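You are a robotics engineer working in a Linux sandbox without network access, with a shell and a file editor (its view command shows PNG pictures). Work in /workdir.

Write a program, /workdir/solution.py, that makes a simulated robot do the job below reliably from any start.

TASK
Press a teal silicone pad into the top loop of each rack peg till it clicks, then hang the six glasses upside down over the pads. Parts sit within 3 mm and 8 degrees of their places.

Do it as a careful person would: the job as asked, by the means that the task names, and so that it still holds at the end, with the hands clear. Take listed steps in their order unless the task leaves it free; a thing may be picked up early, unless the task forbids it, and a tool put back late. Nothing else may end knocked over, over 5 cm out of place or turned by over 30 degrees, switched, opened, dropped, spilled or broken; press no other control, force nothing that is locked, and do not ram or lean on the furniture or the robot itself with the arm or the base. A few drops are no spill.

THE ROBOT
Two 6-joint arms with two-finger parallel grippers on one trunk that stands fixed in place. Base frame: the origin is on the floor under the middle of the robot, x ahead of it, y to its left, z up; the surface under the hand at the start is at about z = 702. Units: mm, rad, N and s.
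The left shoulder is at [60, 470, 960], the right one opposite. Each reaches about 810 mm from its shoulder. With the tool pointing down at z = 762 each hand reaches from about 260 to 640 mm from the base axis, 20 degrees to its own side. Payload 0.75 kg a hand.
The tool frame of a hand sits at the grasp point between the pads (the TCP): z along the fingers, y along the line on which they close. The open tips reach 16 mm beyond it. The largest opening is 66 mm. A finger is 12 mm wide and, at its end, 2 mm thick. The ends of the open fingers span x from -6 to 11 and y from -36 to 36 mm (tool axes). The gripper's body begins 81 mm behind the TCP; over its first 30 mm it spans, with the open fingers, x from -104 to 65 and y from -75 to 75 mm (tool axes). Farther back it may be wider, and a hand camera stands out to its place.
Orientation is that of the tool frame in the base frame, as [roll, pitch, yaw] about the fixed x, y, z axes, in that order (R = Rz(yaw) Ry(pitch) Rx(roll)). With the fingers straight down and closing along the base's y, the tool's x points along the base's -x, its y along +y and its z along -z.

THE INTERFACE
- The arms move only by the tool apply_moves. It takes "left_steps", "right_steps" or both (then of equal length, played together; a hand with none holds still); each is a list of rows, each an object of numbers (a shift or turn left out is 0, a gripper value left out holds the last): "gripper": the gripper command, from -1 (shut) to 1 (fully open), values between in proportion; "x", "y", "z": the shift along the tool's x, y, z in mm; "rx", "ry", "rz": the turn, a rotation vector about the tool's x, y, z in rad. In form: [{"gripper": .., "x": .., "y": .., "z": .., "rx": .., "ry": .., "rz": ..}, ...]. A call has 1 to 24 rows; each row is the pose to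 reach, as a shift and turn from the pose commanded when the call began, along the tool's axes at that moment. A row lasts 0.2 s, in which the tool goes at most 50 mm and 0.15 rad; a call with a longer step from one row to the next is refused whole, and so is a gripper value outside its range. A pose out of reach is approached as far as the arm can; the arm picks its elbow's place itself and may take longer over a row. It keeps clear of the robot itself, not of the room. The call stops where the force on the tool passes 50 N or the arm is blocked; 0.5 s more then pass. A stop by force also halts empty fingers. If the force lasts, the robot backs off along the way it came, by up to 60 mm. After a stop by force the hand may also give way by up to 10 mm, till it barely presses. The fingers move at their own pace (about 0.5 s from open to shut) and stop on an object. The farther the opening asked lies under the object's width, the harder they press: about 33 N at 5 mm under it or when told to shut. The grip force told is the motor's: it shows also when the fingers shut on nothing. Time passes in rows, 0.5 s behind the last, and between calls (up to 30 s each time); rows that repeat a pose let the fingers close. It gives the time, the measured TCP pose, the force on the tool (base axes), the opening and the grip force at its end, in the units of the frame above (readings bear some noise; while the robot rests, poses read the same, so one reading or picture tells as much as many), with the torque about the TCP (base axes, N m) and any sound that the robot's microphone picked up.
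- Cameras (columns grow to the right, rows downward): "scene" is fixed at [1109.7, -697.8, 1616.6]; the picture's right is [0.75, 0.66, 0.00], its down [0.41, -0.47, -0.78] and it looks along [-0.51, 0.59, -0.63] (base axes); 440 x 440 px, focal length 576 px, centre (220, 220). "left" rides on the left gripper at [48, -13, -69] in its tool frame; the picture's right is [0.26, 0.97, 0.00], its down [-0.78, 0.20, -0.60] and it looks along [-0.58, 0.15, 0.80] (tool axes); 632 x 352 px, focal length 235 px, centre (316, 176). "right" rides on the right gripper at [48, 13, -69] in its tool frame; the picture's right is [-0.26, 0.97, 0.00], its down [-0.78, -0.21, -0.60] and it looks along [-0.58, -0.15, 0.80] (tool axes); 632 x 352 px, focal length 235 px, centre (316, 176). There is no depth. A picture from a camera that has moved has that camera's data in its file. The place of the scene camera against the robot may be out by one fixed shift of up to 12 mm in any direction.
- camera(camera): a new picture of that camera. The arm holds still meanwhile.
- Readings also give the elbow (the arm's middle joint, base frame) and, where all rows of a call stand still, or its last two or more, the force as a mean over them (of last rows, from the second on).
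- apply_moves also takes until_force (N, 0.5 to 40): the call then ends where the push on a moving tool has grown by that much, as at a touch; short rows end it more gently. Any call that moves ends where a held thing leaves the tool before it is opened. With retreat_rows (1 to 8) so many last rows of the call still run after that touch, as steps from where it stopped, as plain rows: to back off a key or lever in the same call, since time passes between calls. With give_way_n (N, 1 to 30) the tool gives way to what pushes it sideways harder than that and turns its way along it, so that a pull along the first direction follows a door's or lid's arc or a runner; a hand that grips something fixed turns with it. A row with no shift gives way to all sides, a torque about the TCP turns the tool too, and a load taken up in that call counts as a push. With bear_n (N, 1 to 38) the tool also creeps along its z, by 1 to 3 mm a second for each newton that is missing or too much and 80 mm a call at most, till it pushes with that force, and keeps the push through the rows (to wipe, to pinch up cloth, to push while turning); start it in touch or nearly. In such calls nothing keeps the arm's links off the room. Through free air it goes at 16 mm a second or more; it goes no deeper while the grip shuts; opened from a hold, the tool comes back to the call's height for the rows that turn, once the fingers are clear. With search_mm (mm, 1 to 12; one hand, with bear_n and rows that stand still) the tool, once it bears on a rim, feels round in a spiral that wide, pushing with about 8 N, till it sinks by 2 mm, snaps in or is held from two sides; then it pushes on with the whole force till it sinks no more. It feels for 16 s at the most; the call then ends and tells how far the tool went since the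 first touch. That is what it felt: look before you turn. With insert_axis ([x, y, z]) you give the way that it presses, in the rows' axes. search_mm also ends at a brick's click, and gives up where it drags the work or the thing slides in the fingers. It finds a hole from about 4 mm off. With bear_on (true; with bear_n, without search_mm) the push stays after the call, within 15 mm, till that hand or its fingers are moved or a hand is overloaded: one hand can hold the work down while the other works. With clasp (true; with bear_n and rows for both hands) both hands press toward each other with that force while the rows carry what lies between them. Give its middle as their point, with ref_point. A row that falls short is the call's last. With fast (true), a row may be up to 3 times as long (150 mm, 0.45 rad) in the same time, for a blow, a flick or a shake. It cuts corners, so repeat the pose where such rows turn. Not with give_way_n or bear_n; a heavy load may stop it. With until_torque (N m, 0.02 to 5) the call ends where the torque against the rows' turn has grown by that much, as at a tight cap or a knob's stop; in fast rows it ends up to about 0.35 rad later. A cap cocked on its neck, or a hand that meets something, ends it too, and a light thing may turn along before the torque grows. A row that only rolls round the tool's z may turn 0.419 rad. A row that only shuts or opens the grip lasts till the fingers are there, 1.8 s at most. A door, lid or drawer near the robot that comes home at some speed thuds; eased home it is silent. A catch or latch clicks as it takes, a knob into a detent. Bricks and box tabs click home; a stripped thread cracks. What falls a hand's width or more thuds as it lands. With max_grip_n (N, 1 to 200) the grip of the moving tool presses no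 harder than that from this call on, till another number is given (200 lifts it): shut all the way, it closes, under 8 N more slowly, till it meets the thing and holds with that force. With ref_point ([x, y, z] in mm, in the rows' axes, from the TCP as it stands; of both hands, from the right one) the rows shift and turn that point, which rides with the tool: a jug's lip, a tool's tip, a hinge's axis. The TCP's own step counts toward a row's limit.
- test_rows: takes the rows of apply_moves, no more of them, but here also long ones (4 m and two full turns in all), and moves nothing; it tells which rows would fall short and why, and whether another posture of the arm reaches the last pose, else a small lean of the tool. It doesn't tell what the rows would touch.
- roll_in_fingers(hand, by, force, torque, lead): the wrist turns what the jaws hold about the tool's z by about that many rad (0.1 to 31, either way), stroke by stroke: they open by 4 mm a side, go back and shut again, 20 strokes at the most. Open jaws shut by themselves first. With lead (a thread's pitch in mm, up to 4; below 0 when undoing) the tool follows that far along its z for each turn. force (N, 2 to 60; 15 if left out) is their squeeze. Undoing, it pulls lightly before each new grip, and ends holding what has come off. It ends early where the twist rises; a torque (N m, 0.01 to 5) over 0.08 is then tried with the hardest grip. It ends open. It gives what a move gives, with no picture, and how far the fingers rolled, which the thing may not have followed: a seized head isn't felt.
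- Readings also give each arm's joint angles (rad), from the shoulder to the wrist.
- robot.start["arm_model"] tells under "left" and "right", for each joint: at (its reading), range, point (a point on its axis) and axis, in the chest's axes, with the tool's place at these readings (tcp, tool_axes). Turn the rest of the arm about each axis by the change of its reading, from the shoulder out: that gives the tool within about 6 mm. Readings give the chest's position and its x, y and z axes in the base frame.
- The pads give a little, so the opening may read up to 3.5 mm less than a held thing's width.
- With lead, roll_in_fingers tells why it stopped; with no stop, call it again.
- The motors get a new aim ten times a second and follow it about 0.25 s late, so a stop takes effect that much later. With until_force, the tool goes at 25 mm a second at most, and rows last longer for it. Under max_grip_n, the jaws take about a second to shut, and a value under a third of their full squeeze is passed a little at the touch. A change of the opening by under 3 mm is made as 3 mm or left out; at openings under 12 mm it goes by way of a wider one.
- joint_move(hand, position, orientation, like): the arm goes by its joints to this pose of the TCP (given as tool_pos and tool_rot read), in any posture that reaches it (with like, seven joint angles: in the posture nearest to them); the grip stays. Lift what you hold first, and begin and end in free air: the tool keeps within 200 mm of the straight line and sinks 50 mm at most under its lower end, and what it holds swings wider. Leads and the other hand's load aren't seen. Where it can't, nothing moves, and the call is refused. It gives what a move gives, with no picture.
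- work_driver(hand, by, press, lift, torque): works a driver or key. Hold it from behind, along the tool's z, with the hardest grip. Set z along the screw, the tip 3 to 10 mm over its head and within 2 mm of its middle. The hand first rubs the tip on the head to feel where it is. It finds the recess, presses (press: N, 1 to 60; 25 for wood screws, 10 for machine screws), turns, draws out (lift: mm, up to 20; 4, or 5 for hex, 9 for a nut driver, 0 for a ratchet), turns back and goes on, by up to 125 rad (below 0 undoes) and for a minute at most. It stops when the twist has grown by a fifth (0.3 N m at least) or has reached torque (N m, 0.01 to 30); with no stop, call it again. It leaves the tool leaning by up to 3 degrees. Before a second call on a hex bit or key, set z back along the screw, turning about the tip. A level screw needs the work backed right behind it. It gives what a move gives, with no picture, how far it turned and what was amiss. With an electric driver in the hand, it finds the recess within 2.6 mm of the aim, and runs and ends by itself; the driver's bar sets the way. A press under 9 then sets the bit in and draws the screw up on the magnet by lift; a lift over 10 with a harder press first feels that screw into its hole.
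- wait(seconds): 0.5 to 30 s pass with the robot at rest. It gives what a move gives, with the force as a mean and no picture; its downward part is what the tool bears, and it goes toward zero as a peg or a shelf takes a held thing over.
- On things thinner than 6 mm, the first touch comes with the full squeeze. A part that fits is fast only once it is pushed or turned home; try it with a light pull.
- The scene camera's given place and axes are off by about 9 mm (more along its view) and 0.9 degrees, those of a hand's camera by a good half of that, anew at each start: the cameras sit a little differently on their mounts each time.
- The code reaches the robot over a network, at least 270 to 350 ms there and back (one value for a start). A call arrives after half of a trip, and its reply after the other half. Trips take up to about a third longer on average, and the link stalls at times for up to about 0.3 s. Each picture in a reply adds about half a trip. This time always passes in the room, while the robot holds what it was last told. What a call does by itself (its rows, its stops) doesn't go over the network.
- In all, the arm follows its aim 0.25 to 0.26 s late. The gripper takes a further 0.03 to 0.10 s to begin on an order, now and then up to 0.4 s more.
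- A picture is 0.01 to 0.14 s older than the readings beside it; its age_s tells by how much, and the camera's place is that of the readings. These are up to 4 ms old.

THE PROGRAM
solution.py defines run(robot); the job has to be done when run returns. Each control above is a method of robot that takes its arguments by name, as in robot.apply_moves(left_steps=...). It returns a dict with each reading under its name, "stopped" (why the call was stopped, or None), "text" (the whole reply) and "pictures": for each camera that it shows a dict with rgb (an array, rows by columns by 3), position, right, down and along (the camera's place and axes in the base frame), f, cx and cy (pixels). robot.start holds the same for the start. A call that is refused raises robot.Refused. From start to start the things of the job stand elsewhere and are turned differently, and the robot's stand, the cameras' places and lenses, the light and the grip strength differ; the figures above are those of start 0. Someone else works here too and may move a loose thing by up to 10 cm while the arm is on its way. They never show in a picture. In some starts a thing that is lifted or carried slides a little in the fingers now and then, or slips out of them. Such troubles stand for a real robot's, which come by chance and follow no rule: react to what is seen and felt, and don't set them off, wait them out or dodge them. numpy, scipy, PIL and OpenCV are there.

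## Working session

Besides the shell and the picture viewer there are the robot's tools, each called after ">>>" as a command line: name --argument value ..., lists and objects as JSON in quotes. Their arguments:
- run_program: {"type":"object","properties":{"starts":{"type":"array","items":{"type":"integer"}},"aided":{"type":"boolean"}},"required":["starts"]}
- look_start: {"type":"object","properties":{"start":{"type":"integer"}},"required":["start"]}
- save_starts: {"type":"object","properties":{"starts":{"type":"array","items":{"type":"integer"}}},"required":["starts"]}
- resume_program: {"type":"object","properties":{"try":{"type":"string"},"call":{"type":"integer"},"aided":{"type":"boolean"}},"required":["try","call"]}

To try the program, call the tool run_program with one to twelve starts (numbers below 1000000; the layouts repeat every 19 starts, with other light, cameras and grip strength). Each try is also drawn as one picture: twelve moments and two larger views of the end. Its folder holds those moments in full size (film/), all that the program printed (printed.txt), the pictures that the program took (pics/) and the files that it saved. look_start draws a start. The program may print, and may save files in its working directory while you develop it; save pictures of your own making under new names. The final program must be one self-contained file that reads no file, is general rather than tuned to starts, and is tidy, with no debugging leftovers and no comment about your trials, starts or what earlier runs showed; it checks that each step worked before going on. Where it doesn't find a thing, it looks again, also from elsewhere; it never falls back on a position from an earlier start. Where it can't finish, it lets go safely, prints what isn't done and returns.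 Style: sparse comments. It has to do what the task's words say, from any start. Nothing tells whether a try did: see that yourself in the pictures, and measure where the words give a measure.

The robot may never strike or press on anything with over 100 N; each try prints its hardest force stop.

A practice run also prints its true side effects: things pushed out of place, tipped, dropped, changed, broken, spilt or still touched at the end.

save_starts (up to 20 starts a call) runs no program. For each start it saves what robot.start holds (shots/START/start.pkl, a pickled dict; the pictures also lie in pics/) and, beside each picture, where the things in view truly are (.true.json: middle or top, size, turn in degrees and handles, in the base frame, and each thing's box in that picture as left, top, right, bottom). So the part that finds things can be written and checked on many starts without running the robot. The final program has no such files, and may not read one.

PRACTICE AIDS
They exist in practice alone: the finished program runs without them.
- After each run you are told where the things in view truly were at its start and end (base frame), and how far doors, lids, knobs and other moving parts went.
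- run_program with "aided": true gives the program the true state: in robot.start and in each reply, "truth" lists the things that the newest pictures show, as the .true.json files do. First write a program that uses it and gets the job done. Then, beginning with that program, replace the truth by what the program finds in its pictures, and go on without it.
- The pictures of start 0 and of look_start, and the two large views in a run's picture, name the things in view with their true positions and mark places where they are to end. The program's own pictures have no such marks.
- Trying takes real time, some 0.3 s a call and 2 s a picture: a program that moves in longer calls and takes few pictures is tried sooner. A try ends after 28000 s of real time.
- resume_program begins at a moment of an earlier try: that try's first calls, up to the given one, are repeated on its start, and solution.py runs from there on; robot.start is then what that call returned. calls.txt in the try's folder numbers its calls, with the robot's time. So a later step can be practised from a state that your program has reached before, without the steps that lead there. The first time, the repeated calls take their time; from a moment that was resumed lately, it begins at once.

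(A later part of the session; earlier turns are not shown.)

```bash
cd /workdir && cat src/d_rack.py src/e_pad.py
```

```text
# ---- The rack: x across it, y along its handle, z up from the table

LOOPS = grid([63.3, -63.3], [85.7, -8.1, -101.9], [164.8]) + [0.5, 0, 0]


def rack_wires():
    """Rows of point, tangent and radius."""
    rows = []

    def wire(points, radius):
        points = np.asarray(points, float)
        rows.append(np.c_[(points[1:] + points[:-1]) / 2, unit(np.diff(points, axis=0)), [radius] * (len(points) - 1)])

    for loop in LOOPS:
        out = np.sign(loop[0]) * X
        knee, foot = loop - 7.8 * out, loop - 24.8 * out - 130.3 * Z
        for half in (-14.9 * Y, 14.9 * Y):
            wire(np.linspace(foot, knee, 11) + half, 1.25)
            wire(np.linspace(knee, loop, 3) + half, 1.25)
        t = np.linspace(0, np.pi, 11)[:, None]
        wire(loop + 15.1 * (Y * np.cos(t) + out * np.sin(t)), 1.25)
    for s in (-1, 1):
        wire(np.linspace((25.3 * s, -100, 29.3), (25.3 * s, 100, 29.3), 17), 1.6)
        wire(np.linspace((-45, 128.1 * s, 7.4), (45, 128.1 * s, 7.4), 7), 3)
        for across_sign in (-1, 1):
            wire((ring(29.7, 7.4, 20)[:6] + [52.8, 98.4, 0]) * [across_sign, s, 1], 3)
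        wire(np.linspace((0, 127.9 * s, 30), (0, 122.6 * s, 185), 11), 3.7)
        wire(np.linspace((0, 70 * s, 198), (0, 110 * s, 198), 5), 3.7)
    y = np.linspace(-50, 50, 11)
    wire(np.c_[0 * y, y, 198 + 27.5 * np.cos(y / 42.4)], 3.7)
    return np.vstack(rows)


WIRES = rack_wires()


def gold(rgb):
    image = balanced(rgb)
    r, g, b = image.transpose(2, 0, 1)
    return np.clip(((r + g) / 2 - b - 0.5 * np.abs(0.85 * r - g)) / (image.mean(2) + 30), -0.05, 0.5)


def wire_scores(golden, cameras, sigma):
    image = np.clip(golden - 0.03, 0, 0.2)
    image = np.clip(blur(image, sigma) - blur(image, 3 * sigma), -0.1 / sigma, 0.1 / sigma)
    image[[0, -1]] = image[:, [0, -1]] = 0
    return sample(image, project(cameras, WIRES[::2, :3])).sum(1)


def match_wires(golden, camera, reach):
    pixels, normals = across(camera, WIRES[:, :3], WIRES[:, 3:6])
    depth = place(inv(camera), WIRES[:, :3])[:, 2]
    use = (depth > 30) & in_view(pixels) & (norm(np.cross(unit(WIRES[:, :3] - camera[:3, 3]), WIRES[:, 3:6])) > 0.2)
    use[0] |= not use.any()
    pixels, normals = pixels[use], normals[use]
    width = np.hypot(np.minimum(WIRES[use, 6] * FOCAL / np.maximum(depth[use], 30), 12) * 0.9, 0.8)
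    steps, taps = np.linspace(-1, 1, 41) * (reach + 0.3 * width)[:, None], np.linspace(-3, 3, 13)
    kernel = (1 - taps ** 2) * np.exp(-taps ** 2 / 2)
    probes = pixels[:, None, None] + (steps[..., None] + width[:, None, None] * taps)[..., None] * normals[:, None, None]
    along = (normals[:, ::-1] * [1, -1])[:, None, None]
    ridge = np.mean([sample(golden, probes + a * along) @ (kernel - kernel.mean()) for a in (-1.2, 0, 1.2)], 0)
    inner, i = ridge[:, 1:-1], np.arange(len(pixels))
    peaks = (inner >= ridge[:, :-2]) & (inner > ridge[:, 2:]) & (inner > 0.125)
    j = np.argmax(peaks * inner * np.exp(-np.linspace(-1, 1, 39) ** 2), 1) + 1
    found = peaks[i, j - 1]
    off = steps[i, j] + (steps[:, 1] - steps[:, 0]) * peak_offset(ridge[i, j - 1], ridge[i, j], ridge[i, j + 1])
    weighted = normals / np.hypot(1, 0.4 * width)[:, None]
    return WIRES[use, :3][found], (pixels + off[:, None] * normals)[found], weighted[found]


def track_rack(golden, guess, cov):
    """The camera's pose in the rack's frame, its covariance and the number of wire points that fit."""
    def misfit(step, points, seen, normals):
        return ((project(guess @ twist(step), points) - seen) * normals).sum(-1)

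    step, prior = np.zeros(6), 0.4 * np.linalg.cholesky(np.linalg.inv(cov)).T
    doubt = FOCAL * np.sqrt(np.trace(cov[:3, :3]) + np.trace(cov[3:, 3:]) / 250 ** 2)
    sigmas = [s for s in (6, 4.5, 3.5, 2.7, 2, 2, 1.5) if s < doubt]
    if sigmas:
        step = search([lambda d, s=s: wire_scores(golden, guess @ twist(d), s) for s in sigmas], cov)
    for reach in (6, 4, 2.5, 2):
        match = match_wires(golden, guess @ twist(step), reach)
        step = least_squares(lambda d: np.r_[misfit(d, *match), prior @ d], step, loss="cauchy", f_scale=reach / 4,
                             x_scale=np.sqrt(np.diag(cov)), ftol=1e-4).x
    gaps = misfit(step, *match)
    slopes = ((misfit(step + 1e-4 * np.eye(6), *match) - gaps) / 1e-4)[:, np.abs(gaps) < 0.6]
    floor = np.diag([1.0] * 3 + [1e-5] * 3)
    return guess @ twist(step), np.linalg.inv(slopes @ slopes.T / 0.5 ** 2 + floor), slopes.shape[1]


class Estimate:
    """A Kalman filter, fed with sightings of the rack, for its pose and size and for both arms' errors."""

    SLACK = np.diag(np.square([0.002] * 3 + [0.5] * 3))

    def __init__(self, arms):
        self.arms = arms
        self.eyes = {side: arm.eye for side, arm in arms.items()}
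        zero = np.array([1, 0.6, 0.6, 3, 3, 3]) * DEG
        mount, eye = [0.007, 0.007, 1e-4, 2, 2, 1.5], [0.0025] * 3 + [0.4] * 3
        self.mean = np.r_[560, 0, 704, 0, 1, np.zeros(36)]
        self.cov = np.diag(np.r_[200, 200, 8, 1, 0.02, np.tile(np.r_[zero, mount, eye], 2)] ** 2)

    @property
    def rack(self):
        return pose(turn(2, self.mean[3]), self.mean[:3])

    @property
    def table(self):
        return self.mean[2]

    @property
    def size(self):
        return self.mean[4]

    def errors(self, state, side):
        own, shoulder = state[..., 5 + 18 * SIDES.index(side):], shift(SHOULDER[side])
        return own[..., :6], shoulder @ twist(own[..., 6:]) @ inv(shoulder), self.eyes[side] @ twist(own[..., 12:])

    def expected(self, state, side, q):
        zero, mount, eye = self.errors(state, side)
        camera = inv(pose(turn(2, state[..., 3]), state[..., :3])) @ mount @ links(side, q + zero)[2] @ eye
        return pose(camera, camera[..., :3, 3] / state[..., 4:5])

    def linearise(self, state, side, q, camera):
        states = state + np.vstack([np.zeros(len(state)), 1e-4 * np.eye(len(state))])
        gaps = untwist(inv(camera) @ self.expected(states, side, q))
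        return gaps[0], (gaps[1:] - gaps[0]).T / 1e-4

    def absorb(self, sightings, prior=None):
        mean, cov = prior or (self.mean, self.cov)
        state = self.mean
        for _ in range(3):
            info = np.linalg.inv(cov)
            pull = info @ (mean - state)
            for side, q, camera, noise in sightings:
                gap, slopes = self.linearise(state, side, q, camera)
                weight = slopes.T @ np.linalg.inv(noise + self.SLACK)
                info, pull = info + weight @ slopes, pull - weight @ gap
            state = state + np.linalg.solve(info, pull)
        self.mean, self.cov = state, np.linalg.inv(info)
        for side, arm in self.arms.items():
            arm.zero, arm.mount, arm.eye = self.errors(state, side)

    def put(self, rack):
        self.mean[[0, 1, 3]] = *rack[:2, 3], heading_of(rack[:3, 0])

    def loosen(self, by):
        """The rack may have slid by about so many millimetres."""
        self.cov = self.cov + np.diag(np.r_[by, by, 0, by / 130, np.zeros(37)] ** 2)

    def sight(self, arm, rgb, least=40):
        guess = self.expected(self.mean, arm.side, arm.q)
        slopes = self.linearise(self.mean, arm.side, arm.q, guess)[1]
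        cov = slopes @ self.cov @ slopes.T + 4 * self.SLACK
        camera, noise, count = track_rack(gold(rgb), guess, cov)
        gap = untwist(inv(guess) @ camera)
        LOG('sight', arm.side, count, gap[:3] / DEG, gap[3:], gap @ np.linalg.solve(cov + noise, gap))
        if count >= least and gap @ np.linalg.solve(cov + noise, gap) < 40:
            return arm.side, arm.q, camera, noise
        return None

    def find_rack(self, arm, rgb):
        """Searches the whole table for the rack and starts its estimate afresh there."""
        golden, camera = gold(rgb), arm.camera
        spots = on_level(camera, np.argwhere(blur(golden, 1) > 0.08)[:, ::-1], self.table + 90)
        spots = spots[norm(spots[:, :2] - [500, 0]) < 450]
        if len(spots) < 100:
            return False
        middle, span = np.median(spots, 0), np.arange(-120, 121, 15)
        found = []
        for turns in np.split(np.arange(-90, 270, 7.5) * DEG, 4):
            tried = grid(middle[0] + span, middle[1] + span, [self.table], turns)
            cameras = inv(pose(turn(2, tried[:, 3]), tried[:, :3])) @ camera
            best = cameras[np.argmax(wire_scores(golden, cameras, 4))]
            found.append(track_rack(golden, best, np.diag(np.square([0.03] * 3 + [12] * 3))))
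        seen, _, count = max(found, key=lambda f: f[2])
        LOG('find', [f[2] for f in found])
        if count < 70:
            return False
        self.put(camera @ inv(seen))
        self.cov[[0, 1, 3]], self.cov[:, [0, 1, 3]] = 0, 0
        self.loosen(25)
        return True
# ---- Pads: the origin is the middle of the cap's top, z points away from the plug

PAD_HEIGHT, SEATED = 16.0, 12.0


def teal(rgb):
    r, g, b = blur(balanced(rgb), 0.7).transpose(2, 0, 1)
    return (np.minimum(g, b + 0.1 * g) - r - np.maximum(b - g, 0)) / (g + 18)


def pad_points(size):
    return size * np.vstack([ring(15.9, -1.2, 48), ring(16.75, -2.2, 48), ring(16.75, -10.8, 48)])


def spot_pads(view, table, size):
    """Places of teal patches if they lay on the table, and their areas as shares of a whole pad's."""
    rgb, camera, _ = view
    mask = cv2.morphologyEx(np.uint8(teal(rgb) > 0.28), cv2.MORPH_OPEN, np.ones((2, 2), np.uint8), anchor=(0, 0))
    labels, count = ndimage.label(cv2.morphologyEx(mask, cv2.MORPH_CLOSE, np.ones((5, 5), np.uint8)))
    found = []
    for patch in (np.argwhere((labels == k + 1))[:, ::-1] + 1 for k in range(count)):
        spot = on_level(camera, patch.mean(0), table + PAD_HEIGHT * size)
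        if len(patch) < 25 or norm(spot - camera[:3, 3]) > 800:
            continue
        for _ in range(3):
            m = cv2.moments(cv2.convexHull(np.float32(project(camera, spot + pad_points(size)))))
            drift = patch.mean(0) - np.array([m["m10"], m["m01"]]) / m["m00"]
            spot = on_level(camera, project(camera, spot) + drift, spot[2])
        if len(patch) > 0.3 * m["m00"]:
            found.append((spot, len(patch) / m["m00"]))
    return found


def fit_pad(view, guess, spread, size):
    """Fits a pad's outline. Returns its pose and the share of the unhidden outline that fits."""
    rgb, camera, hidden = view
    colour, points, spread = teal(rgb), pad_points(size), np.asarray(spread, float)
    inside = np.float32(np.where(hidden, 0, np.clip((colour - 0.28) * 8, -1, 1)))
    core = np.vstack([ring(r * size, h * size, 16) for r in (8, 15) for h in (-1.5, -8.5)])
    step = search([lambda d, s=s: sample(blur(inside, s), project(camera, place(guess @ twist(d), core))).mean(1)
                   - 0.003 * norm(d / spread) ** 2 for s in (6, 4, 2)], spread, 500)
    redness = np.maximum(balanced(rgb) @ np.float32([1.2, -0.6, -0.6]) + 150, 0)
    for reach in (10, 6, 3, 2):
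        pixels = project(camera, place(guess @ twist(step), points))
        hull = cv2.convexHull(np.float32(pixels), returnPoints=False)[:, 0]
        pixels = pixels[hull]
        normals = unit(unit(np.roll(pixels, -1, 0) - pixels) + unit(pixels - np.roll(pixels, 1, 0)))[:, ::-1] * [1, -1]
        clear = in_view(pixels, 5) & (sample(np.float32(hidden), pixels[None])[0] < 0.5)
        found, seen = rising_edges(redness, pixels, normals, reach)
        use = found & clear

        def misfit(d):
            gaps = ((project(camera, place(guess @ twist(d), points[hull])) - seen) * normals).sum(1)
            return np.r_[gaps[use], d / spread]

        fit = least_squares(misfit, step, loss="soft_l1", f_scale=reach / 4, x_scale=spread, ftol=1e-4)
        step = fit.x
    return guess @ twist(step), (np.abs(fit.fun[:-6]) < 1.2).sum() / max(clear.sum(), 15)
```

```bash
cd /workdir && cat src/f_glass.py src/g_room.py
```

```text
# ---- Glasses: the origin is the middle of the foot, z points to the mouth

GLASS_HEIGHT, GLASS_RIM, GLASS_BASE = 104.0, 40.3, 11.0


def wall_radius(height):
    return 34.2 + 0.067 * height


def line_field(image, sigma):
    """Rows that give, times (1, cos 2a, sin 2a), how clearly a dark line with its normal at angle a passes a pixel."""
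    soft = blur(np.log(image + 12), sigma)
    xx, xy, yy = (cv2.Sobel(soft, cv2.CV_32F, i, 2 - i) * sigma ** 2 / 4 for i in (2, 1, 0))
    return np.dstack([xx + yy, xx - yy, 2 * xy]) / (2 * np.sqrt(xx ** 2 + 2 * xy ** 2 + yy ** 2) + 0.03)[..., None]


def rim_votes(view, corner, shape, step, radius):
    """For a level grid of places: how well a rim there shows in this view, and how much of it isn't hidden."""
    local = inv(view.camera) @ np.c_[[0, step, 0, 0], [step, 0, 0, 0], np.r_[corner, 1]]
    warp = np.c_[FOCAL * np.eye(3)[:, :2], np.r_[CENTRE, 1]] @ local[:3]
    flat, shown = (cv2.warpPerspective(image, warp, shape[::-1], flags=cv2.INTER_LINEAR | cv2.WARP_INVERSE_MAP)
                   for image in (grey(view.rgb), np.float32(~view.hidden)))
    rows, columns = np.ogrid[:shape[0], :shape[1]]
    x, y, height = (view.camera[:3, 3] - corner) / step
    shown *= (np.hypot(rows - x, columns - y) < 1.6 * height) & (warp[2, 0] * columns + warp[2, 1] * rows > -warp[2, 2])
    shown = cv2.erode(shown, np.ones((5, 5)))
    field = line_field(flat, 1.5 / step) * shown[..., None]
    rows, columns = np.mgrid[-1:1:(2 * int(radius / step) + 5) * 1j, -1:1:(2 * int(radius / step) + 5) * 1j]
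    band = np.maximum(1 - np.abs(np.hypot(rows, columns) * (len(rows) // 2) - radius / step), 0)
    band, angle = band / band.sum(), 2 * np.arctan2(rows, columns)
    votes = sum(cv2.filter2D(field[..., i], -1, band * wave) for i, wave in enumerate((1, np.cos(angle), np.sin(angle))))
    return votes, cv2.filter2D(shown, -1, band)


def spot_glasses(views, low, high, table, size, step=1.5, slack=3.0):
    """Feet of upright glasses between two corners on the table, with their scores, the clearest first."""
    corner, shape = np.r_[low[:2], table + size * (GLASS_HEIGHT - 1)], tuple(np.int32(np.subtract(high, low)[:2] / step))
    votes, shown = 0, 0.3
    for view in views:
        more, seen = rim_votes(view, corner, shape, step, size * GLASS_RIM)
        votes = votes + seen * cv2.dilate(more, np.ones((2 * int(slack / step) + 1,) * 2))
        shown = shown + seen ** 2
    score = blur(votes / shown, 0.5 + slack / step / 2)
    peaks = np.argwhere((score == ndimage.maximum_filter(score, int(100 / step))) & (score > 0.15))
    found = [(np.r_[corner[:2] + step * peak, table], score[tuple(peak)], shown[tuple(peak)]) for peak in peaks]
    return sorted(found, key=lambda f: -f[1])


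def edge_field(rgb):
    """Rows that give, times (cos 2a, sin 2a), how clearly an edge with its normal at angle a passes a pixel."""
    soft = blur(np.log(grey(rgb) + 12), 0.7)
    x, y = (cv2.Scharr(soft, cv2.CV_32F, i, 1 - i) / 32 for i in (1, 0))
    return np.dstack([x * x - y * y, 2 * x * y]) / (blur(x * x + y * y, 1.2) + 0.02 ** 2)[..., None]


def glass_lines(eye):
    """Rows of point, tangent and weight: the star under the foot, the foot's edge and the outline as seen from eye."""
    def wall(angles, heights):
        return np.c_[np.cos(angles) * wall_radius(heights), np.sin(angles) * wall_radius(heights), heights]

    rows = [np.c_[ring(r, 3.5, 2 * r), ring(1, 0, 2 * r), [0.5] * (2 * r)] for r in (5, 8, 11, 14, 18)]
    rows.append(np.c_[ring(34.75, 5.25, 120), np.cross(Z, ring(1, 0, 120)), np.ones(120)])
    half = np.arccos(np.clip(wall_radius(eye[2]) / norm(eye[:2]), -1, 1))
    if half > 0.4:
        angles = heading_of(eye) + np.linspace(-half, half, 30)
        rim = wall(angles, np.full(30, GLASS_HEIGHT))
        rows.append(np.c_[rim, unit(np.cross(Z, rim)), np.ones(30)])
        for side in (wall(angle, np.linspace(12, 100, 20)) for angle in angles[[0, -1]]):
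            rows.append(np.c_[side, unit(np.gradient(side, axis=0)), np.full(20, 0.7)])
    return np.vstack(rows)


def fit_foot(view, guess, spread, size):
    """Fits a glass that is seen from its foot's side. Returns its pose and how well its lines show."""
    lines, spread = glass_lines(place(inv(guess), view.camera[:3, 3]) / size), np.asarray(spread, float)
    edges = edge_field(view.rgb)

    def score(steps, field):
        pixels, normals = across(inv(guess @ twist(steps)) @ view.camera, size * lines[:, :3], lines[:, 3:6])
        seen, (x, y) = sample(field, pixels), np.moveaxis(normals, -1, 0)
        fit = (seen[..., 0] * (x * x - y * y) + seen[..., 1] * 2 * x * y) * in_view(pixels)
        return fit @ lines[:, 6] - 0.5 * norm(steps / spread) ** 2

    scorers = [lambda d, s=s: score(d, blur(edges, s)) for s in (3, 2.5, 2, 1.5, 1.2, 1, 1, 1)]
    step = search(scorers, spread, 400)
    shown = in_view(project(inv(guess @ twist(step)) @ view.camera, size * lines[:, :3]))
    return guess @ twist(step), scorers[-1](step[None])[0] / (shown @ lines[:, 6] + 20)


def pad_under(view, glass, size):
    """The way from a glass's axis to the pad that shows through its foot, or None."""
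    colour = blur(np.float32(np.clip((teal(view.rgb) - 0.18) * 10, -1, 1)), 1)
    offsets = grid(np.arange(-14, 14, 0.35), np.arange(-14, 14, 0.35), [0])
    rings = size * np.vstack([ring(r, 10.2, 40) for r in range(14, 20)])
    inner, outer = np.split(project(inv(glass) @ view.camera, offsets[:, None] + rings), 2, 1)
    shown = in_view(inner) & in_view(outer)
    score = ((sample(colour, inner) - sample(colour, outer)) * shown).sum(1) / (2 * shown.sum(1) + 10)
    LOG('   under', score.max()) if score.max() < 0.5 else 0
    return glass[:3, :3] @ offsets[score > 0.95 * score.max()].mean(0) if score.max() > 0.3 else None
# ---- Keeping clear of things

HAND_BOXES = np.array([[[-21, -75, -108], [21, 75, -78]], [[-35, -35, -230], [35, 35, -100]],
                       [[20, -24, -88], [62, 24, -68]], [[-107, -22, -140], [-35, 22, -87]]], float)
PLATFORM_FRONT, PLATFORM_TOP = 182.0, 835.0
RACK_POINTS = np.vstack([WIRES[:, :3], grid([-88, 88], np.arange(-105, 106, 15), [15]),
                         grid(np.arange(-70, 71, 14), [-128, 128], [15]), grid([0], [-120, -60, 60, 120], [200])])
GLASS_POINTS = np.vstack([ring(wall_radius(h), h, 24) for h in (7, 30, 55, 80, 104)] + [ring(28, 0, 12)])


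def hand_corners(width):
    boxes = [grid(*box.T) for box in HAND_BOXES]
    return np.vstack(boxes + [grid([-2, 8], [-width / 2 - 2, width / 2 + 2], [16])])


def hand_distance(local, width):
    """Roughly how far points, given in the tool's frame, lie from the hand."""
    x, y, t = local[..., 0], np.abs(local[..., 1]) - width / 2, 16 - local[..., 2]
    nearest = np.maximum.reduce([x - 7.8 - 0.203 * t, -2 - 0.362 * t - x, 0.101 * t - y, y - 2 - 0.45 * t,
                                 -t, t - 95, np.abs(x) - 26, y - 30])
    for low, high in HAND_BOXES:
        out = np.maximum(low - local, local - high)
        nearest = np.minimum(nearest, np.maximum(np.maximum(out[..., 0], out[..., 1]), out[..., 2]))
    return nearest


def clearance(arm, qs, points, table, width=OPEN, glass=None):
    """The least distance of hand, forearm and held glass from the points, the table and the robot's platform."""
    elbow, wrist, tool = (arm.mount @ frame for frame in links(arm.side, qs + arm.zero))
    corners = place(tool, hand_corners(width))
    body = corners[:, :-4] if glass is None else np.hstack([corners, place(tool @ glass, GLASS_POINTS[::3])])
    stand = np.hstack([body, corners[:, -4:]])
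    least = np.minimum(body[..., 2].min(1) - table,
                       np.maximum(stand[..., 0] - PLATFORM_FRONT, stand[..., 2] - PLATFORM_TOP).min(1))
    base = stand - SHOULDER[arm.side]
    least = np.minimum(least, np.maximum(norm(base[..., :2]) - 80, base[..., 2] - 50).min(1))
    points = points[cKDTree(place(tool, -130 * Z)).query(points)[0] < 300]
    if len(points):
        least = np.minimum(least, hand_distance(place(inv(tool), points), width).min(1))
        local = place(inv(wrist), points)
        local[..., 2] -= np.clip(local[..., 2], -FOREARM, 0)
        least = np.minimum(least, norm(local).min(1) - 38)
        if glass is not None:
            local = place(inv(tool @ glass), points)
            least = np.minimum(least, np.maximum(norm(local[..., :2]) - 42, np.abs(local[..., 2] - 52) - 52).min(1))
    return least
```

```bash
cd /workdir && cat src/h_cell.py src/i_pads.py
```

```text
# ---- The work cell: what stands where, and how the arms get about in it

SPINS = np.arange(-180, 180, 5) * DEG


def view_poses(arm, eye, target):
    """Tool poses with the camera at eye and the target in the part of the picture that the fingers leave free."""
    return frame_along(unit(np.subtract(target, eye)), eye) @ turn(2, SPINS) @ turn(0, -0.34) @ inv(arm.eye)


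def off_rack(racks, spots):
    """How far spots on the table lie outside the rack's base."""
    return norm(np.maximum(np.abs(place(inv(racks), spots)[..., :2]) - (55, 100), 0)) - 32


def nearest(spots, others):
    """For each spot, the level distance to the nearest of the others."""
    gaps = np.asarray(spots)[..., None, :2] - np.reshape(others, (-1, 3))[:, :2]
    return norm(gaps).min(-1, initial=1e3)


def rest_pose(arm):
    s = MIRROR[arm.side]
    return pose(aim(s * 20 * DEG, 80 * DEG), (330, -s * 380, 1080))


class Cell:
    def __init__(self, robot):
        self.arms = {side: Arm(robot, side) for side in SIDES}
        self.left, self.right = self.arms.values()
        self.estimate = Estimate(self.arms)
        self.pads, self.glasses = [], []
        self.padded, self.hung = set(), set()
        self.at_work = self.way = None

    rack = property(lambda self: self.estimate.rack)
    table = property(lambda self: self.estimate.table)
    size = property(lambda self: self.estimate.size)

    def seat(self, peg):
        """The middle of a seated pad's top, in the rack's frame."""
        return self.size * (LOOPS[peg] + SEATED * Z)

    def hanging(self, peg):
        return shift(self.seat(peg) + self.size * GLASS_BASE * Z) @ turn(0, np.pi)

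    def obstacles(self, arm):
        pad, glass = pad_points(self.size)[:48:6], self.size * GLASS_POINTS
        fixed = [self.size * RACK_POINTS] + [self.seat(peg) + pad for peg in self.padded]
        fixed += [place(self.hanging(peg), glass) for peg in self.hung]
        other = self.left if arm is self.right else self.right
        hand = [hand_corners(other.width)] + ([] if other.glass is None else [place(other.glass, glass)])
        return np.vstack([place(self.rack, np.vstack(fixed)), place(other.tool, np.vstack(hand))]
                         + [spot + pad for spot in self.pads] + [spot + glass for spot in self.glasses])

    def room(self, arm, tools, width=OPEN, points=None):
        """The clearance at each of these poses; minus infinity out of reach."""
        room, reached = np.full(len(tools), -np.inf), arm.leeway(tools) > 0.03
        if reached.any():
            points = self.obstacles(arm) if points is None else points
            room[reached] = clearance(arm, arm.inverse(tools[reached]), points, self.table, width)
        return room

    def choose(self, arm, tools, room, cost=0, least=3, plenty=25):
        """The index of the pose that is clear, easy on the joints and near the arm's posture, or None."""
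        turning = np.nan_to_num(np.abs(arm.inverse(tools) - arm.q)[:, 3:].sum(1))
        merit = np.minimum(room, plenty) + 60 * np.minimum(arm.leeway(tools), 0.35) - 1.5 * turning - cost
        return int(np.argmax(np.where(room >= least, merit, -np.inf))) if room.max() >= least else None

    def choose_low(self, arm, tools, width, cost=0):
        """The best of these poses that can also be come at from straight above, or None."""
        room = np.minimum(self.room(arm, tools, width), self.room(arm, shift(60 * Z) @ tools, width))
        best = self.choose(arm, tools, room, cost)
        return None if best is None else tools[best]

    def travel(self, arm, tool, width=None):
        """Goes to a pose, over a detour where the direct way isn't clear."""
        if self.at_work not in (arm.side, None):
            idle, self.at_work = self.arms[self.at_work], None
            self.travel(idle, rest_pose(idle))
        self.at_work = arm.side
        goal, points, random = arm.inverse(tool), self.obstacles(arm), np.random.default_rng(1)
        if np.isnan(goal).any():
            raise Failed(f"the {arm.side} arm can't reach")
        for stray in np.linspace(0, 0.9, 200) ** 1.3:
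            vias = arm.q + np.outer(np.sort(random.beta(0.4, 0.4, 2)), goal - arm.q)
            vias += stray * random.normal([0, -1, 0, 0, 0.3, 0], [0.4, 0.5, 0.5, 0.4, 0.5, 0.4], (2, 6))
            stops = [arm.q, *np.clip(vias, LOWEST, HIGHEST), goal]
            path = np.vstack([np.linspace(a, b, 16) for a, b in zip(stops, stops[1:])])
            room = clearance(arm, path, points, self.table, max(arm.width, width or 0), arm.glass)
            tips = place(arm.forward(path), TIP)
            wanted = np.minimum(room[0] + 0.2 * norm(tips - tips[0]), room[-1] + 0.2 * norm(tips - tips[-1]))
            if (room > np.minimum(wanted - 3, 30)).all():
                LOG('   detour', stray) if stray else 0
                return arm.follow(arm.pace(path, 200 if arm.glass is None else 150), width=width)
        raise Failed(f"the {arm.side} arm finds no clear way")

    def view(self, arm, eye, target, roll=None):
        """A picture of the target from this place, or None where the hand can't go."""
        tools = view_poses(arm, eye, target)
        q = np.nan_to_num(arm.inverse(tools))
        cost = 5 * np.abs(q[:, 3]) + (0 if roll is None else 20 * np.abs(q[:, 5] - roll))
        best = self.choose(arm, tools, self.room(arm, tools), cost, least=20)
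        if best is None:
            return None
        self.travel(arm, tools[best], width=OPEN)
        return arm.look()

    def sight_rack(self, arm, view, slid=3.0):
        """Updates the estimate. Returns the rack's pose as this very picture has it, or None."""
        self.estimate.loosen(slid)
        sighting = self.estimate.sight(arm, view.rgb)
        if sighting is None:
            return None
        self.estimate.absorb([sighting])
        return arm.camera @ inv(pose(sighting[2], self.size * sighting[2][:3, 3]))

    def seek_rack(self):
        for eye in ((-230, -130, 426), (-160, -250, 446), (-200, 0, 400)):
            middle = self.rack[:3, 3]
            view = self.view(self.right, np.maximum(middle + eye, (280, -400, 0)), middle + 80 * Z, roll=0)
            if view and self.estimate.find_rack(self.right, view.rgb):
                return
        raise Failed("the rack wasn't found")

    def fit_camera(self, arm):
        best = 0
        for x, y in ((330, 330), (400, 470), (300, 200)):
            spot = np.array([x, -MIRROR[arm.side] * y, 1000])
            arm.swing(pose(aim(heading_of(spot - SHOULDER[arm.side]), 115 * DEG), spot))
            widths, pictures = zip(*[(arm.grip(width), arm.look().rgb) for width in (26, 46, OPEN)])
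            eye, quality = fit_eye(arm.side, pictures, widths)
            LOG('eye', arm.side, untwist(inv(nominal_eye(arm.side)) @ eye) * [1000, 1000, 1000, 1, 1, 1], quality)
            if quality > best:
                best, arm.eye, self.estimate.eyes[arm.side] = quality, eye, eye
            if best > 0.7:
                break
        arm.swing(rest_pose(arm))

    def calibrate(self):
        """Looks at the rack from many postures, which fixes its pose and the arms' errors. Returns the views."""
        estimate, sightings, views = self.estimate, [], []
        for arm in self.arms.values():
            self.fit_camera(arm)
        self.seek_rack()
        prior = estimate.mean.copy(), estimate.cov + np.diag(np.r_[100, 100, 0, 1, np.zeros(37)] ** 2)
        for arm in (self.right, self.left):
            for bearing, away, up, roll in ((0, 260, 400, 0), (-35, 230, 330, 0), (-10, 260, 290, 0),
                                            (0, 130, 400, 1.5), (40, 260, 400, 1.5), (-30, 200, 400, 2.8),
                                            (30, 230, 370, -1.5), (0, 150, 400, -2.8)):
                middle = self.rack[:3, 3]
                way = heading_of(SHOULDER[arm.side] - middle) + MIRROR[arm.side] * bearing * DEG
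                view = self.view(arm, middle + [away * np.cos(way), away * np.sin(way), up], middle + 100 * Z, roll)
                sighting = view and estimate.sight(arm, view.rgb)
                if sighting:
                    sightings.append(sighting)
                    views.append((arm, arm.q, view))
                    estimate.absorb(sightings, prior)
            if sum(sighting[0] == arm.side for sighting in sightings) < 3:
                raise Failed(f"the {arm.side} camera doesn't make out the rack")
        LOG('rack', estimate.mean[:3], estimate.mean[3] / DEG, self.size * 100, 'zero', estimate.mean[5:11] / DEG, estimate.mean[23:29] / DEG)
        return [view._replace(camera=arm.forward(q) @ arm.eye) for arm, q, view in views]

    def spot_loose_pads(self, views):
        seats, spots, found = place(self.rack, [self.seat(peg) for peg in range(6)]), [], []
        for view in views:
            eye = view.camera[:3, 3]
            spots += [spot for spot, share in spot_pads(view, self.table, self.size) if 0.6 < share < 1.35
                      and all(norm(np.cross(seats[peg] - eye, unit(spot - eye))) > 25 for peg in self.padded)]
        spots = np.reshape(spots, (-1, 3))
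        while len(spots):
            gaps = norm(spots[:, None] - spots)
            gaps = gaps[np.argmax((gaps < 12).sum(1))]
            found.append(np.median(spots[gaps < 12], 0))
            spots = spots[gaps > 28]
        return found

    def spot_loose_glasses(self, views):
        found = spot_glasses(views, (150, -350), (900, 750), self.table, self.size)
        return [spot for spot, score, _ in found if score > 0.27 and off_rack(self.rack, spot) > 22]

    def survey(self, views=(), near=(300, 0, 0)):
        """Looks over the table from more and more places, till all loose pads and glasses are found."""
        views, wanted = list(views), (6 - len(self.padded), 6 - len(self.hung))
        targets = grid([270, 450, 650], [-430, -230, -30, 130, 320, 510], [self.table + 50])
        targets = targets[np.argsort(nearest(targets, near))]
        for group in [[]] + np.array_split(targets, 6):
            for target in group:
                arm = self.left if target[1] > 0 else self.right
                out = (target - SHOULDER[arm.side]) * [1, 1, 0]
                views += filter(None, [self.view(arm, target - unit(out) * max(norm(out) - 470, 0) + 340 * Z, target)])
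            pads, glasses = self.spot_loose_pads(views), self.spot_loose_glasses(views) if views else []
            if len(pads) >= wanted[0] and len(glasses) >= wanted[1]:
                break
        self.pads, self.glasses = pads[:wanted[0]], glasses[:wanted[1]]
        LOG('survey', len(views), 'pads', np.reshape(pads, (-1, 3))[:, :2].round().tolist(), 'glasses', np.reshape(glasses, (-1, 3))[:, :2].round().tolist())
# ---- Setting things aside

def in_the_way(way, spots, margin):
    gaps = off_rack(way, spots)
    return gaps.min(0) < np.minimum(margin, gaps[0] - 1)


def pad_can_stay(way, spots, margin=0):
    gaps = off_rack(way, spots)
    return (gaps.min(0) > 45 + margin) & (gaps[-1] > 60 + margin) & (nearest(spots, SHOULDER["right"]) < 575 - margin)


def set_aside(cell, arm):
    """Sets what the hand holds on a free spot next to the robot, off the rack's way."""
    spots = grid(np.arange(255, 420, 12), np.arange(-480, 600, 12), [cell.table])
    spots = spots[(nearest(spots, cell.pads) > 70) & (nearest(spots, cell.glasses) > 120)]
    if arm.pad is not None:
        spots = spots[pad_can_stay(cell.way, spots, 15)] + cell.size * PAD_HEIGHT * Z
        order, hold, width, things = spots @ [1, 0.1, 0], inv(arm.pad), 48, cell.pads
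    else:
        spots = spots[off_rack(cell.way, spots).min(0) > 100]
        order, hold, width, things = nearest(spots, arm.tool[:3, 3]), inv(arm.glass), 30, cell.glasses
        if arm is cell.right:
            hold, width = shift(cell.size * GLASS_HEIGHT * Z) @ turn(0, np.pi) @ hold, OPEN
    for spot in spots[np.argsort(order)]:
        tool = cell.choose_low(arm, shift(spot) @ turn(2, SPINS) @ hold, width)
        if tool is not None:
            LOG('aside', spot)
            cell.travel(arm, shift(60 * Z) @ tool)
            arm.line(shift(6 * Z) @ tool, speed=70)
            arm.line(shift(-1.5 * Z) @ tool, speed=15)
            arm.release(width)
            arm.rise(60)
            return things.append(spot)
    raise Failed("there is no free place on the table")


# ---- Handling pads

def pad_grip(cell, spot):
    """The arm and the tool pose that take a pad by its cap."""
    spin, lean = grid(SPINS[::2], np.array([0, 15, -15, 30, -30, 42, -42]) * DEG).T
    tools = shift(spot - cell.size * 6 * Z) @ turn(2, spin) @ turn(1, np.pi - lean) @ shift(3 * Z - TIP)
    for arm in (cell.right, cell.left):
        grip = cell.choose_low(arm, tools, 52, 50 * np.abs(lean))
        if grip is not None:
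            return arm, grip
    raise Failed("a pad lies where no hand can get at it")


def check_pad(cell, arm, view):
    seen, quality = fit_pad(view, arm.tool @ arm.pad, (0.002, 0.002, 0.002, 2.5, 0.7, 1.5), cell.size)
    LOG('  held', untwist(inv(arm.tool @ arm.pad) @ seen)[3:], quality, arm.width)
    KEEP('held', view=view, seen=seen, size=cell.size)
    if quality < 0.5 or arm.width < 20:
        raise Failed("a pad doesn't sit right between the fingers")
    arm.pad = inv(arm.tool) @ seen


def take_pad(cell, index):
    """Lifts a loose pad. Returns the arm that holds it."""
    spot = cell.pads.pop(index)
    for _ in range(3):
        arm, grip = pad_grip(cell, spot)
        cell.travel(arm, shift(60 * Z) @ grip, width=52)
        view = arm.look()
        spots = [other for other in cell.spot_loose_pads([view]) if nearest(other, cell.pads) > 20] or [spot]
        guess = min(spots, key=lambda other: norm(other - spot))
        seen, quality = fit_pad(view, shift(guess), (0.01, 0.01, 0.01, 4, 4, 1), cell.size)
        moved, spot = seen[:3, 3] - spot, seen[:3, 3]
        LOG('pad', arm.side, spot, moved, quality, 'lean', angle_between(grip[:3, 2], -Z) / DEG)
        KEEP('pad', view=view, seen=seen, size=cell.size)
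        if quality > 0.6 and norm(moved) < 12:
            break
    else:
        raise Failed("a pad isn't where it was seen")
    grip = shift(moved) @ grip
    arm.line(shift(25 * Z) @ grip, shift(1.5 * Z) @ grip, speed=70)
    arm.settle(grip, (0.9, 1.8, 0.9))
    arm.pad = inv(arm.tool) @ pose(turn(2, heading_of(arm.tool[:3, 1]) - np.pi / 2), spot)
    arm.pad[1, 3] = 0
    arm.grip(0)
    arm.rise(60)
    check_pad(cell, arm, arm.look())
    return arm


def press_pad(cell, peg):
    """Presses the pad in the right hand into a peg's loop till it clicks."""
    arm = cell.right
    tool = cell.choose_low(arm, cell.rack @ shift(cell.seat(peg)) @ turn(2, SPINS) @ inv(arm.pad), 46)
    if tool is None:
        raise Failed("a peg is out of reach")
    seated = inv(cell.rack) @ tool @ arm.pad
    cell.travel(arm, shift(60 * Z) @ tool)
    for _ in range(3):
        arm.line(shift(14 * Z) @ tool, speed=60)
        view = arm.look()
        check_pad(cell, arm, view)
        rack = cell.sight_rack(arm, view)
        tool = (cell.rack if rack is None else rack) @ seated @ inv(arm.pad)
        KEEP('press', view=view, rack=rack, size=cell.size)
        arm.settle(shift(9.5 * Z) @ tool, (0.6, 0.6, 1.5))
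        arm.heard = ""
        arm.line(shift(3 * Z) @ tool, speed=12, loaded=True)
        for force in (5, 12, 19, 26, 33, 39):
            if "snap" not in arm.heard:
                arm.push(tool, -force * Z)
                LOG('   push', peg, force, (place(arm.tool, TIP) - place(tool, TIP)), arm.force, arm.width)
        arm.push(arm.tool, -2 * Z)
        if "snap" in arm.heard:
            break
    else:
        arm.rise(60)
        raise Failed("a pad doesn't click in")
    arm.release(46)
    arm.rise(45)
    view = arm.look()
    cell.sight_rack(arm, view)
    seen, quality = fit_pad(view, cell.rack @ seated, (0.01, 0.01, 0.01, 3, 3, 3), cell.size)
    LOG('  seated', untwist(inv(cell.rack @ seated) @ seen)[3:], quality)
    TRUE('silicone', seen[:3, 3] - 7.9 * Z)
    if quality < 0.5 or norm(seen[:3, 3] - place(cell.rack, cell.seat(peg))) > 6:
        raise Failed("a pad doesn't sit in its loop")
    cell.padded.add(peg)


def fit_next_pad(cell, failures):
    if not cell.pads:
        raise Failed("a pad wasn't found")
    arm = take_pad(cell, failures % len(cell.pads))
    if arm is cell.right and angle_between(arm.tool[:3, 2], -Z) < 20 * DEG:
        press_pad(cell, min(set(range(6)) - cell.padded))
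    else:
        set_aside(cell, arm)
    return len(cell.padded) == 6
```

```bash
cd /workdir && cat src/j_slide.py src/k_glasses.py src/z_run.py
```

```text
# ---- Sliding the rack by the right end of its handle

BAR = np.array([0, -90.0, 198])
BASE = grid([-78, 78], [-122, 0, 122], [0])
TRAIL = 220.0


def dragged(rack, *legs):
    """Poses that the rack passes while its handle is led along straight legs; it trails as a cart does."""
    bar, heading, poses = place(rack, BAR), heading_of(rack[:3, 1]), []
    for stop, count in legs:
        share, back = np.linspace(0, 1, count)[bool(poses):, None], heading_of(bar - stop)
        headings = back + 2 * np.arctan(np.tan((heading - back) / 2) * np.exp(-share * norm(stop - bar) / TRAIL))
        poses.append(pose(turn(2, headings - np.pi / 2), bar + share[..., None] * (stop - bar)) @ shift(-BAR))
        bar, heading = stop, headings[-1]
    return np.swapaxes(np.concatenate(poses), 0, 1)


def plan_slide(cell):
    """A way that brings all pegs within the right arm's reach, over the part of the table next to the robot."""
    rack, shoulder = cell.rack, SHOULDER["right"]
    inward, onward, reach, bearing = grid([0, 20, 50, 100], [25, 50], [325, 345, 365], np.arange(30, 61, 3) * DEG).T
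    via = place(rack, BAR - np.outer(inward, X) - np.outer(onward, Y))
    goal = np.c_[shoulder[0] + reach * np.cos(bearing), shoulder[1] + reach * np.sin(bearing), via[:, 2]]
    ways = dragged(rack, (via, 4), (goal, 13))
    base = place(ways, BASE).reshape(len(ways), -1, 3)
    before = place(inv(rack), base)
    wrists = place(ways[:, -1], LOOPS * [2.1, 1.3, 1]) - shoulder
    cost = norm(wrists[..., :2]).max(1) + 0.1 * (inward + onward) + 3 * np.maximum(255 - base[..., 0].min(1), 0)
    cost += 3 * np.maximum(np.minimum(before[..., 0] + 100, -180 - before[..., 1]), 0).max(1)
    for spot in cell.glasses:
        cost += 25 * in_the_way(np.swapaxes(ways, 0, 1), spot, 60)
    return ways[np.argmin(cost)]


def apart(racks, rack):
    return norm(place(racks, BASE) - place(rack, BASE)).max(-1)


def slide(cell, way):
    """Leads the rack along the way, taking a new hold where the arm's reach or a slip calls for it."""
    arm = cell.right
    roll, lean, flip = grid(np.arange(-40, 21, 10), np.arange(-10, 51, 10), [90, -90]).T * DEG
    holds = shift(cell.size * BAR) @ turn(1, roll) @ turn(0, np.pi + lean) @ turn(2, flip) @ shift(-Z)
    for _ in range(6):
        LOG('slide: off', apart(way[-1], cell.rack), cell.rack[:2, 3], heading_of(cell.rack[:3, 0]) / DEG)
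        if apart(way[-1], cell.rack) < 20:
            return True
        ahead = way[min(np.argmin(apart(way, cell.rack)) + 1, len(way) - 1):]
        tools = cell.rack @ holds
        runs = np.cumprod(arm.leeway(ahead[:, None] @ holds) > 0.06, 0).sum(0)
        points = cell.obstacles(arm)
        points = points[norm(points - place(cell.rack, cell.size * BAR)) > 36]
        room = np.minimum(cell.room(arm, tools, 30, points=points), cell.room(arm, tools @ shift(-45 * Z), 30))
        best = cell.choose(arm, tools, np.where(runs > 0, room, -np.inf), 15 * np.abs(roll) + 8 * lean - 10 * runs)
        if best is None:
            raise Failed("the rack's handle is out of reach")
        hold, ahead = holds[best], ahead[:runs[best]]
        LOG('  hold', roll[best] / DEG, lean[best] / DEG, flip[best] / DEG, room[best], runs[best])
        cell.travel(arm, cell.rack @ hold @ shift(-45 * Z), width=30)
        if cell.sight_rack(arm, arm.look()) is None:
            cell.seek_rack()
            continue
        arm.line(cell.rack @ hold, speed=60)
        arm.settle(cell.rack @ hold, 1.5)
        if 2 < arm.grip(0) < 12:
            for part in np.array_split(ahead, -(-len(ahead) // 5)):
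                arm.line(*(part @ hold), speed=50, loaded=True)
                cell.estimate.put(arm.tool @ inv(hold))
                seen = cell.sight_rack(arm, arm.look(), slid=10)
                LOG('  lag', untwist(inv(part[-1]) @ cell.rack) * [57, 57, 57, 1, 1, 1], 'tilt', None if seen is None else seen[:2, 2] / DEG, arm.width, arm.force)
                TRUE('glass rack', cell.rack[:3, 3] + 114.5 * Z)
                TRUE('tray', cell.rack[:3, 3] + 8 * Z)
                if seen is None or apart(part[-1], cell.rack) > 60:
                    break
            arm.relax()
        arm.grip(30)
        arm.line(arm.tool @ shift(-45 * Z), speed=60)
        if cell.sight_rack(arm, arm.look(), slid=10) is None:
            cell.seek_rack()
    raise Failed("the rack doesn't slide to its place")


def clear_way(cell, failures):
    """Sets aside one thing that lies in the rack's way. Tells whether the way is clear."""
    for look_again in (True, False):
        cell.way = plan_slide(cell)
        pads = [i for i, spot in enumerate(cell.pads) if not pad_can_stay(cell.way, spot)]
        glasses = [i for i, spot in enumerate(cell.glasses) if in_the_way(cell.way, spot, 60)]
        LOG('in the way', pads, glasses)
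        pads.sort(key=lambda i: norm(cell.pads[i] - SHOULDER["right"]))
        jobs = [(take_glass, i) for i in glasses] + [(take_pad, i) for i in pads]
        if jobs:
            take, index = jobs[failures % len(jobs)]
            set_aside(cell, take(cell, index))
            return False
        if look_again:
            cell.survey()
    return True
# ---- Handling glasses. They are wider than the fingertips open, so the left hand takes them by the wall, and the
# right hand by the foot, slantwise and deep between its fingers, where these stand farther apart.

FOOT_HOLD = shift([-19.4, 0, -32]) @ turn(1, -25 * DEG) @ shift(-11 * Z)


def rim_grips(cell, spot):
    """Tool poses that pinch an upright glass's wall, and how far each of them leans along it, camera up."""
    spin, lean, flip = grid(SPINS[::2], np.array([0, 18, 30, 40, 50, 60]) * DEG, [np.pi / 2, -np.pi / 2]).T
    wall = shift(spot) @ turn(2, spin) @ shift(cell.size * np.array([39.6, 0, 94])) @ turn(1, np.pi + 0.07)
    inset = np.c_[np.full(len(lean), -1.5), 0 * lean, 6 * np.sin(lean) - 4]
    return wall @ turn(2, flip) @ turn(1, lean) @ shift(inset), lean


def take_glass(cell, index):
    """Lifts a glass by its wall. Returns the arm that holds it."""
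    arm, spot = cell.left, cell.glasses.pop(index)
    for _ in range(3):
        tools, lean = rim_grips(cell, spot)
        grip = cell.choose_low(arm, tools, 30, 50 * lean)
        if grip is None:
            raise Failed("a glass stands where the hand can't get at it")
        cell.travel(arm, shift(60 * Z) @ grip, width=OPEN)
        view = arm.look()
        found = spot_glasses([view], spot - 90, spot + 90, cell.table, cell.size, 0.75, 0)
        LOG('glass', spot, [(f[0] - spot, round(float(f[1]), 2)) for f in found[:2]], 'lean', angle_between(grip[:3, 2], -Z) / DEG)
        KEEP('over', view=view, guess=shift(spot))
        found = [other for other, score, _ in found if score > 0.27 and nearest(other, cell.glasses) > 50]
        if found and norm(found[0] - spot) < 12:
            break
        spot = found[0] if found else spot
    else:
        raise Failed("a glass isn't where it was seen")
    grip, spot = shift(found[0] - spot) @ grip, found[0]
    TRUE('embossed', spot + 52 * Z)
    arm.line(shift(35 * Z) @ grip, width=30)
    arm.line(shift(1.5 * Z) @ grip, speed=50)
    arm.settle(grip, (2.5, 1.2, 2))
    arm.glass = inv(arm.tool) @ shift(spot)
    arm.glass[1, 3] = place(inv(grip), spot)[1]
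    arm.grip(0)
    arm.rise(60)
    LOG('  pinch', arm.width)
    if arm.width < 1.2:
        raise Failed("a glass wasn't gripped")
    return arm


def plan_handover(cell, held):
    """Where the left hand offers the glass, lying level under its fingers, and how the right hand comes at it."""
    pinch = heading_of(inv(held)[:3, 3])
    x, y, up, heading, rise = grid([300, 350, 400], [-60, 0, 60], [390, 430], [70, 90, 110], [0, 15, 30]).T
    offers = pose(aim(heading * DEG, -rise * DEG, np.pi - pinch), np.c_[x, y, cell.table + up])
    takes = offers[:, None] @ turn(2, SPINS[::3]) @ inv(FOOT_HOLD)
    ease = np.minimum(cell.right.leeway(takes), cell.right.leeway(takes @ FOOT_HOLD @ shift(-80 * Z) @ inv(FOOT_HOLD)))
    for back in (0, 60):
        ease = np.minimum(ease, cell.left.leeway(offers @ shift(back * Z) @ inv(held))[:, None])
    twisted = np.nan_to_num(np.abs(cell.right.inverse(takes)[..., [3, 5]]).sum(-1))
    i, j = np.unravel_index(np.argmax(np.minimum(ease, 0.4) - 0.03 * twisted + 0.001 * rise[:, None]), ease.shape)
    LOG('handover', x[i], y[i], up[i], heading[i], rise[i], ease[i, j], cell.left.inverse(offers[i] @ inv(held)), cell.right.inverse(takes[i, j]))
    return offers[i], SPINS[::3][j]


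def grip_foot(cell, glass, backs):
    """Comes at a glass's foot along its axis, looking from each of these distances. Tells whether it is gripped."""
    arm = cell.right
    for back in backs:
        arm.line(glass @ shift(-back * Z) @ inv(FOOT_HOLD), speed=60)
        view = arm.look()
        seen, quality = fit_foot(view, glass, np.array([0.04, 0.04, 0.001, 5, 5, 3]) * back / 75, cell.size)
        LOG('  foot', back, untwist(inv(glass) @ seen) * [57, 57, 57, 1, 1, 1], quality)
        KEEP('offer', view=view, guess=glass, size=cell.size)
        if quality < 0.33:
            return False
        glass = seen
    for back in (16, 0):
        tool = glass @ shift(-back * Z) @ inv(FOOT_HOLD)
        arm.line(tool, speed=30)
        arm.settle(tool, (1.6, 1, 1.6 + back / 8), FOOT_HOLD)
    LOG('  at', untwist(inv(arm.tool @ FOOT_HOLD) @ glass) * [57, 57, 57, 1, 1, 1])
    if 55 < arm.grip(0) < OPEN - 0.8:
        arm.glass = FOOT_HOLD
        return True
    LOG('  width', arm.width)
    arm.release(OPEN)
    arm.line(glass @ shift(-75 * Z) @ inv(FOOT_HOLD), speed=40)
    return False


def hand_over(cell):
    left, right = cell.left, cell.right
    offer, spin = plan_handover(cell, left.glass)
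    cell.travel(left, offer @ inv(left.glass))
    LOG('  offered', left.width)
    glass, cell.at_work = left.tool @ left.glass @ turn(2, spin), None
    cell.travel(right, glass @ shift(-100 * Z) @ inv(FOOT_HOLD), width=OPEN)
    if not grip_foot(cell, glass, (100, 70, 35)):
        raise Failed("the right hand doesn't get hold of a glass")
    left.release(24)
    left.line(shift(60 * glass[:3, 2]) @ left.tool, speed=70)
    cell.at_work = left.side


def check_glass(cell, view):
    arm = cell.right
    seen, quality = fit_foot(view, arm.tool @ arm.glass, (0.015, 0.04, 0.001, 2, 0.3, 1), cell.size)
    LOG('  held', untwist(inv(arm.tool @ FOOT_HOLD) @ seen) * [57, 57, 57, 1, 1, 1], quality, arm.width)
    KEEP('ingrip', view=view, guess=arm.tool @ arm.glass, size=cell.size, spread=(0.015, 0.04, 0.001, 2, 0.3, 1))
    if arm.width < 50:
        raise Failed("a glass has left the right hand")
    arm.glass = inv(arm.tool) @ seen
    return seen


def hang_glass(cell, peg):
    """Hangs the glass in the right hand over a pad, and takes it up again till it hangs in the middle."""
    arm = cell.right
    places = cell.hanging(peg) @ turn(2, SPINS)
    tools = cell.rack @ places @ inv(arm.glass)
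    room = np.min([cell.room(arm, shift(up * Z) @ tools) for up in (0, 40, 120)], 0)
    best = cell.choose(arm, tools, room, -2 * np.clip(room, 0, 10), least=0)
    if best is None:
        raise Failed("a peg is out of reach")
    LOG('hang', peg, SPINS[best] / DEG, room[best], arm.leeway(tools[best]))
    cell.travel(arm, shift(120 * Z) @ tools[best])
    view = arm.look()
    check_glass(cell, view)
    rack = cell.sight_rack(arm, view)
    goal = (cell.rack if rack is None else rack) @ places[best]
    arm.lower(goal @ inv(arm.glass))
    LOG('  down', (arm.tool @ arm.glass)[:3, 3] - goal[:3, 3], (arm.forward(arm.goal) @ arm.glass)[2, 3] - goal[2, 3], arm.force)
    view = arm.look()
    glass = check_glass(cell, view)
    off = pad_under(view, glass, cell.size)
    LOG('  off', off)
    arm.relax()
    if off is None:
        arm.rise(120)
        raise Failed("no pad shows under a glass")
    for good in (1.5, 1.6, 1.8, 2, 2.2, 2.5, np.inf):
        goal = pose(goal, glass[:3, 3] + off)
        arm.rise(3, speed=20)
        arm.settle(shift(1.8 * Z) @ goal @ inv(arm.glass), (0.6, 0.6, 1), arm.glass)
        glass = pose(goal, place(arm.tool @ arm.glass, 1.8 * Z))
        arm.release(OPEN)
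        cell.hung.add(peg)
        arm.rise(35, speed=40)
        view = arm.look()
        KEEP('hung', view=view, guess=glass, size=cell.size, spread=(0.02, 0.02, 0.001, 2, 2, 2))
        seen, quality = fit_foot(view, glass, (0.02, 0.02, 0.001, 2, 2, 2), cell.size)
        off = pad_under(view, seen, cell.size)
        LOG('  hung', glass[:3, 3] - goal[:3, 3], seen[:3, 3] - glass[:3, 3], seen[:2, 2] / DEG, quality, 'off', off)
        glass = seen
        if off is None or norm(off) < good or not grip_foot(cell, glass, ()):
            break
        check_glass(cell, arm.look())
    arm.rise(45)


def hang_next_glass(cell, failures):
    if cell.right.glass is None:
        if not cell.glasses:
            raise Failed("a glass wasn't found")
        take_glass(cell, np.argsort(nearest(cell.glasses, SHOULDER["left"]))[failures % len(cell.glasses)])
        hand_over(cell)
    hang_glass(cell, next(peg for peg in (1, 4, 0, 2, 3, 5) if peg not in cell.hung))
    return len(cell.hung) == 6
# ---- The job

def empty_hands(cell, keep_glass=False):
    for arm in cell.arms.values():
        if arm.width < 1.2:
            arm.pad = arm.glass = None
        if arm.pad is not None or arm.glass is not None and not (keep_glass and arm is cell.right):
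            set_aside(cell, arm)


def persist(cell, step):
    """Repeats a step till it reports the end. After a failure the table is looked over anew."""
    failures = 0
    for _ in range(40):
        SAVE(cell, step.__name__)
        try:
            if step(cell, failures):
                return
            failures = 0
        except Failed as reason:
            LOG('FAILED', reason)
            failures += 1
            if failures > 6:
                raise
            near = cell.arms[cell.at_work or "right"].tool[:3, 3]
            empty_hands(cell, keep_glass=True)
            cell.survey(near=near)
    raise Failed("the work doesn't come to an end")


def run(robot):
    cell = Cell(robot)
    views = cell.calibrate()
    LOG(gauge(cell))
    cell.survey(views)
    persist(cell, clear_way)
    slide(cell, cell.way)
    persist(cell, fit_next_pad)
    persist(cell, hang_next_glass)
    SAVE(cell, 'back')
    slide(cell, cell.way[::-1])
    cell.travel(cell.right, rest_pose(cell.right))
```

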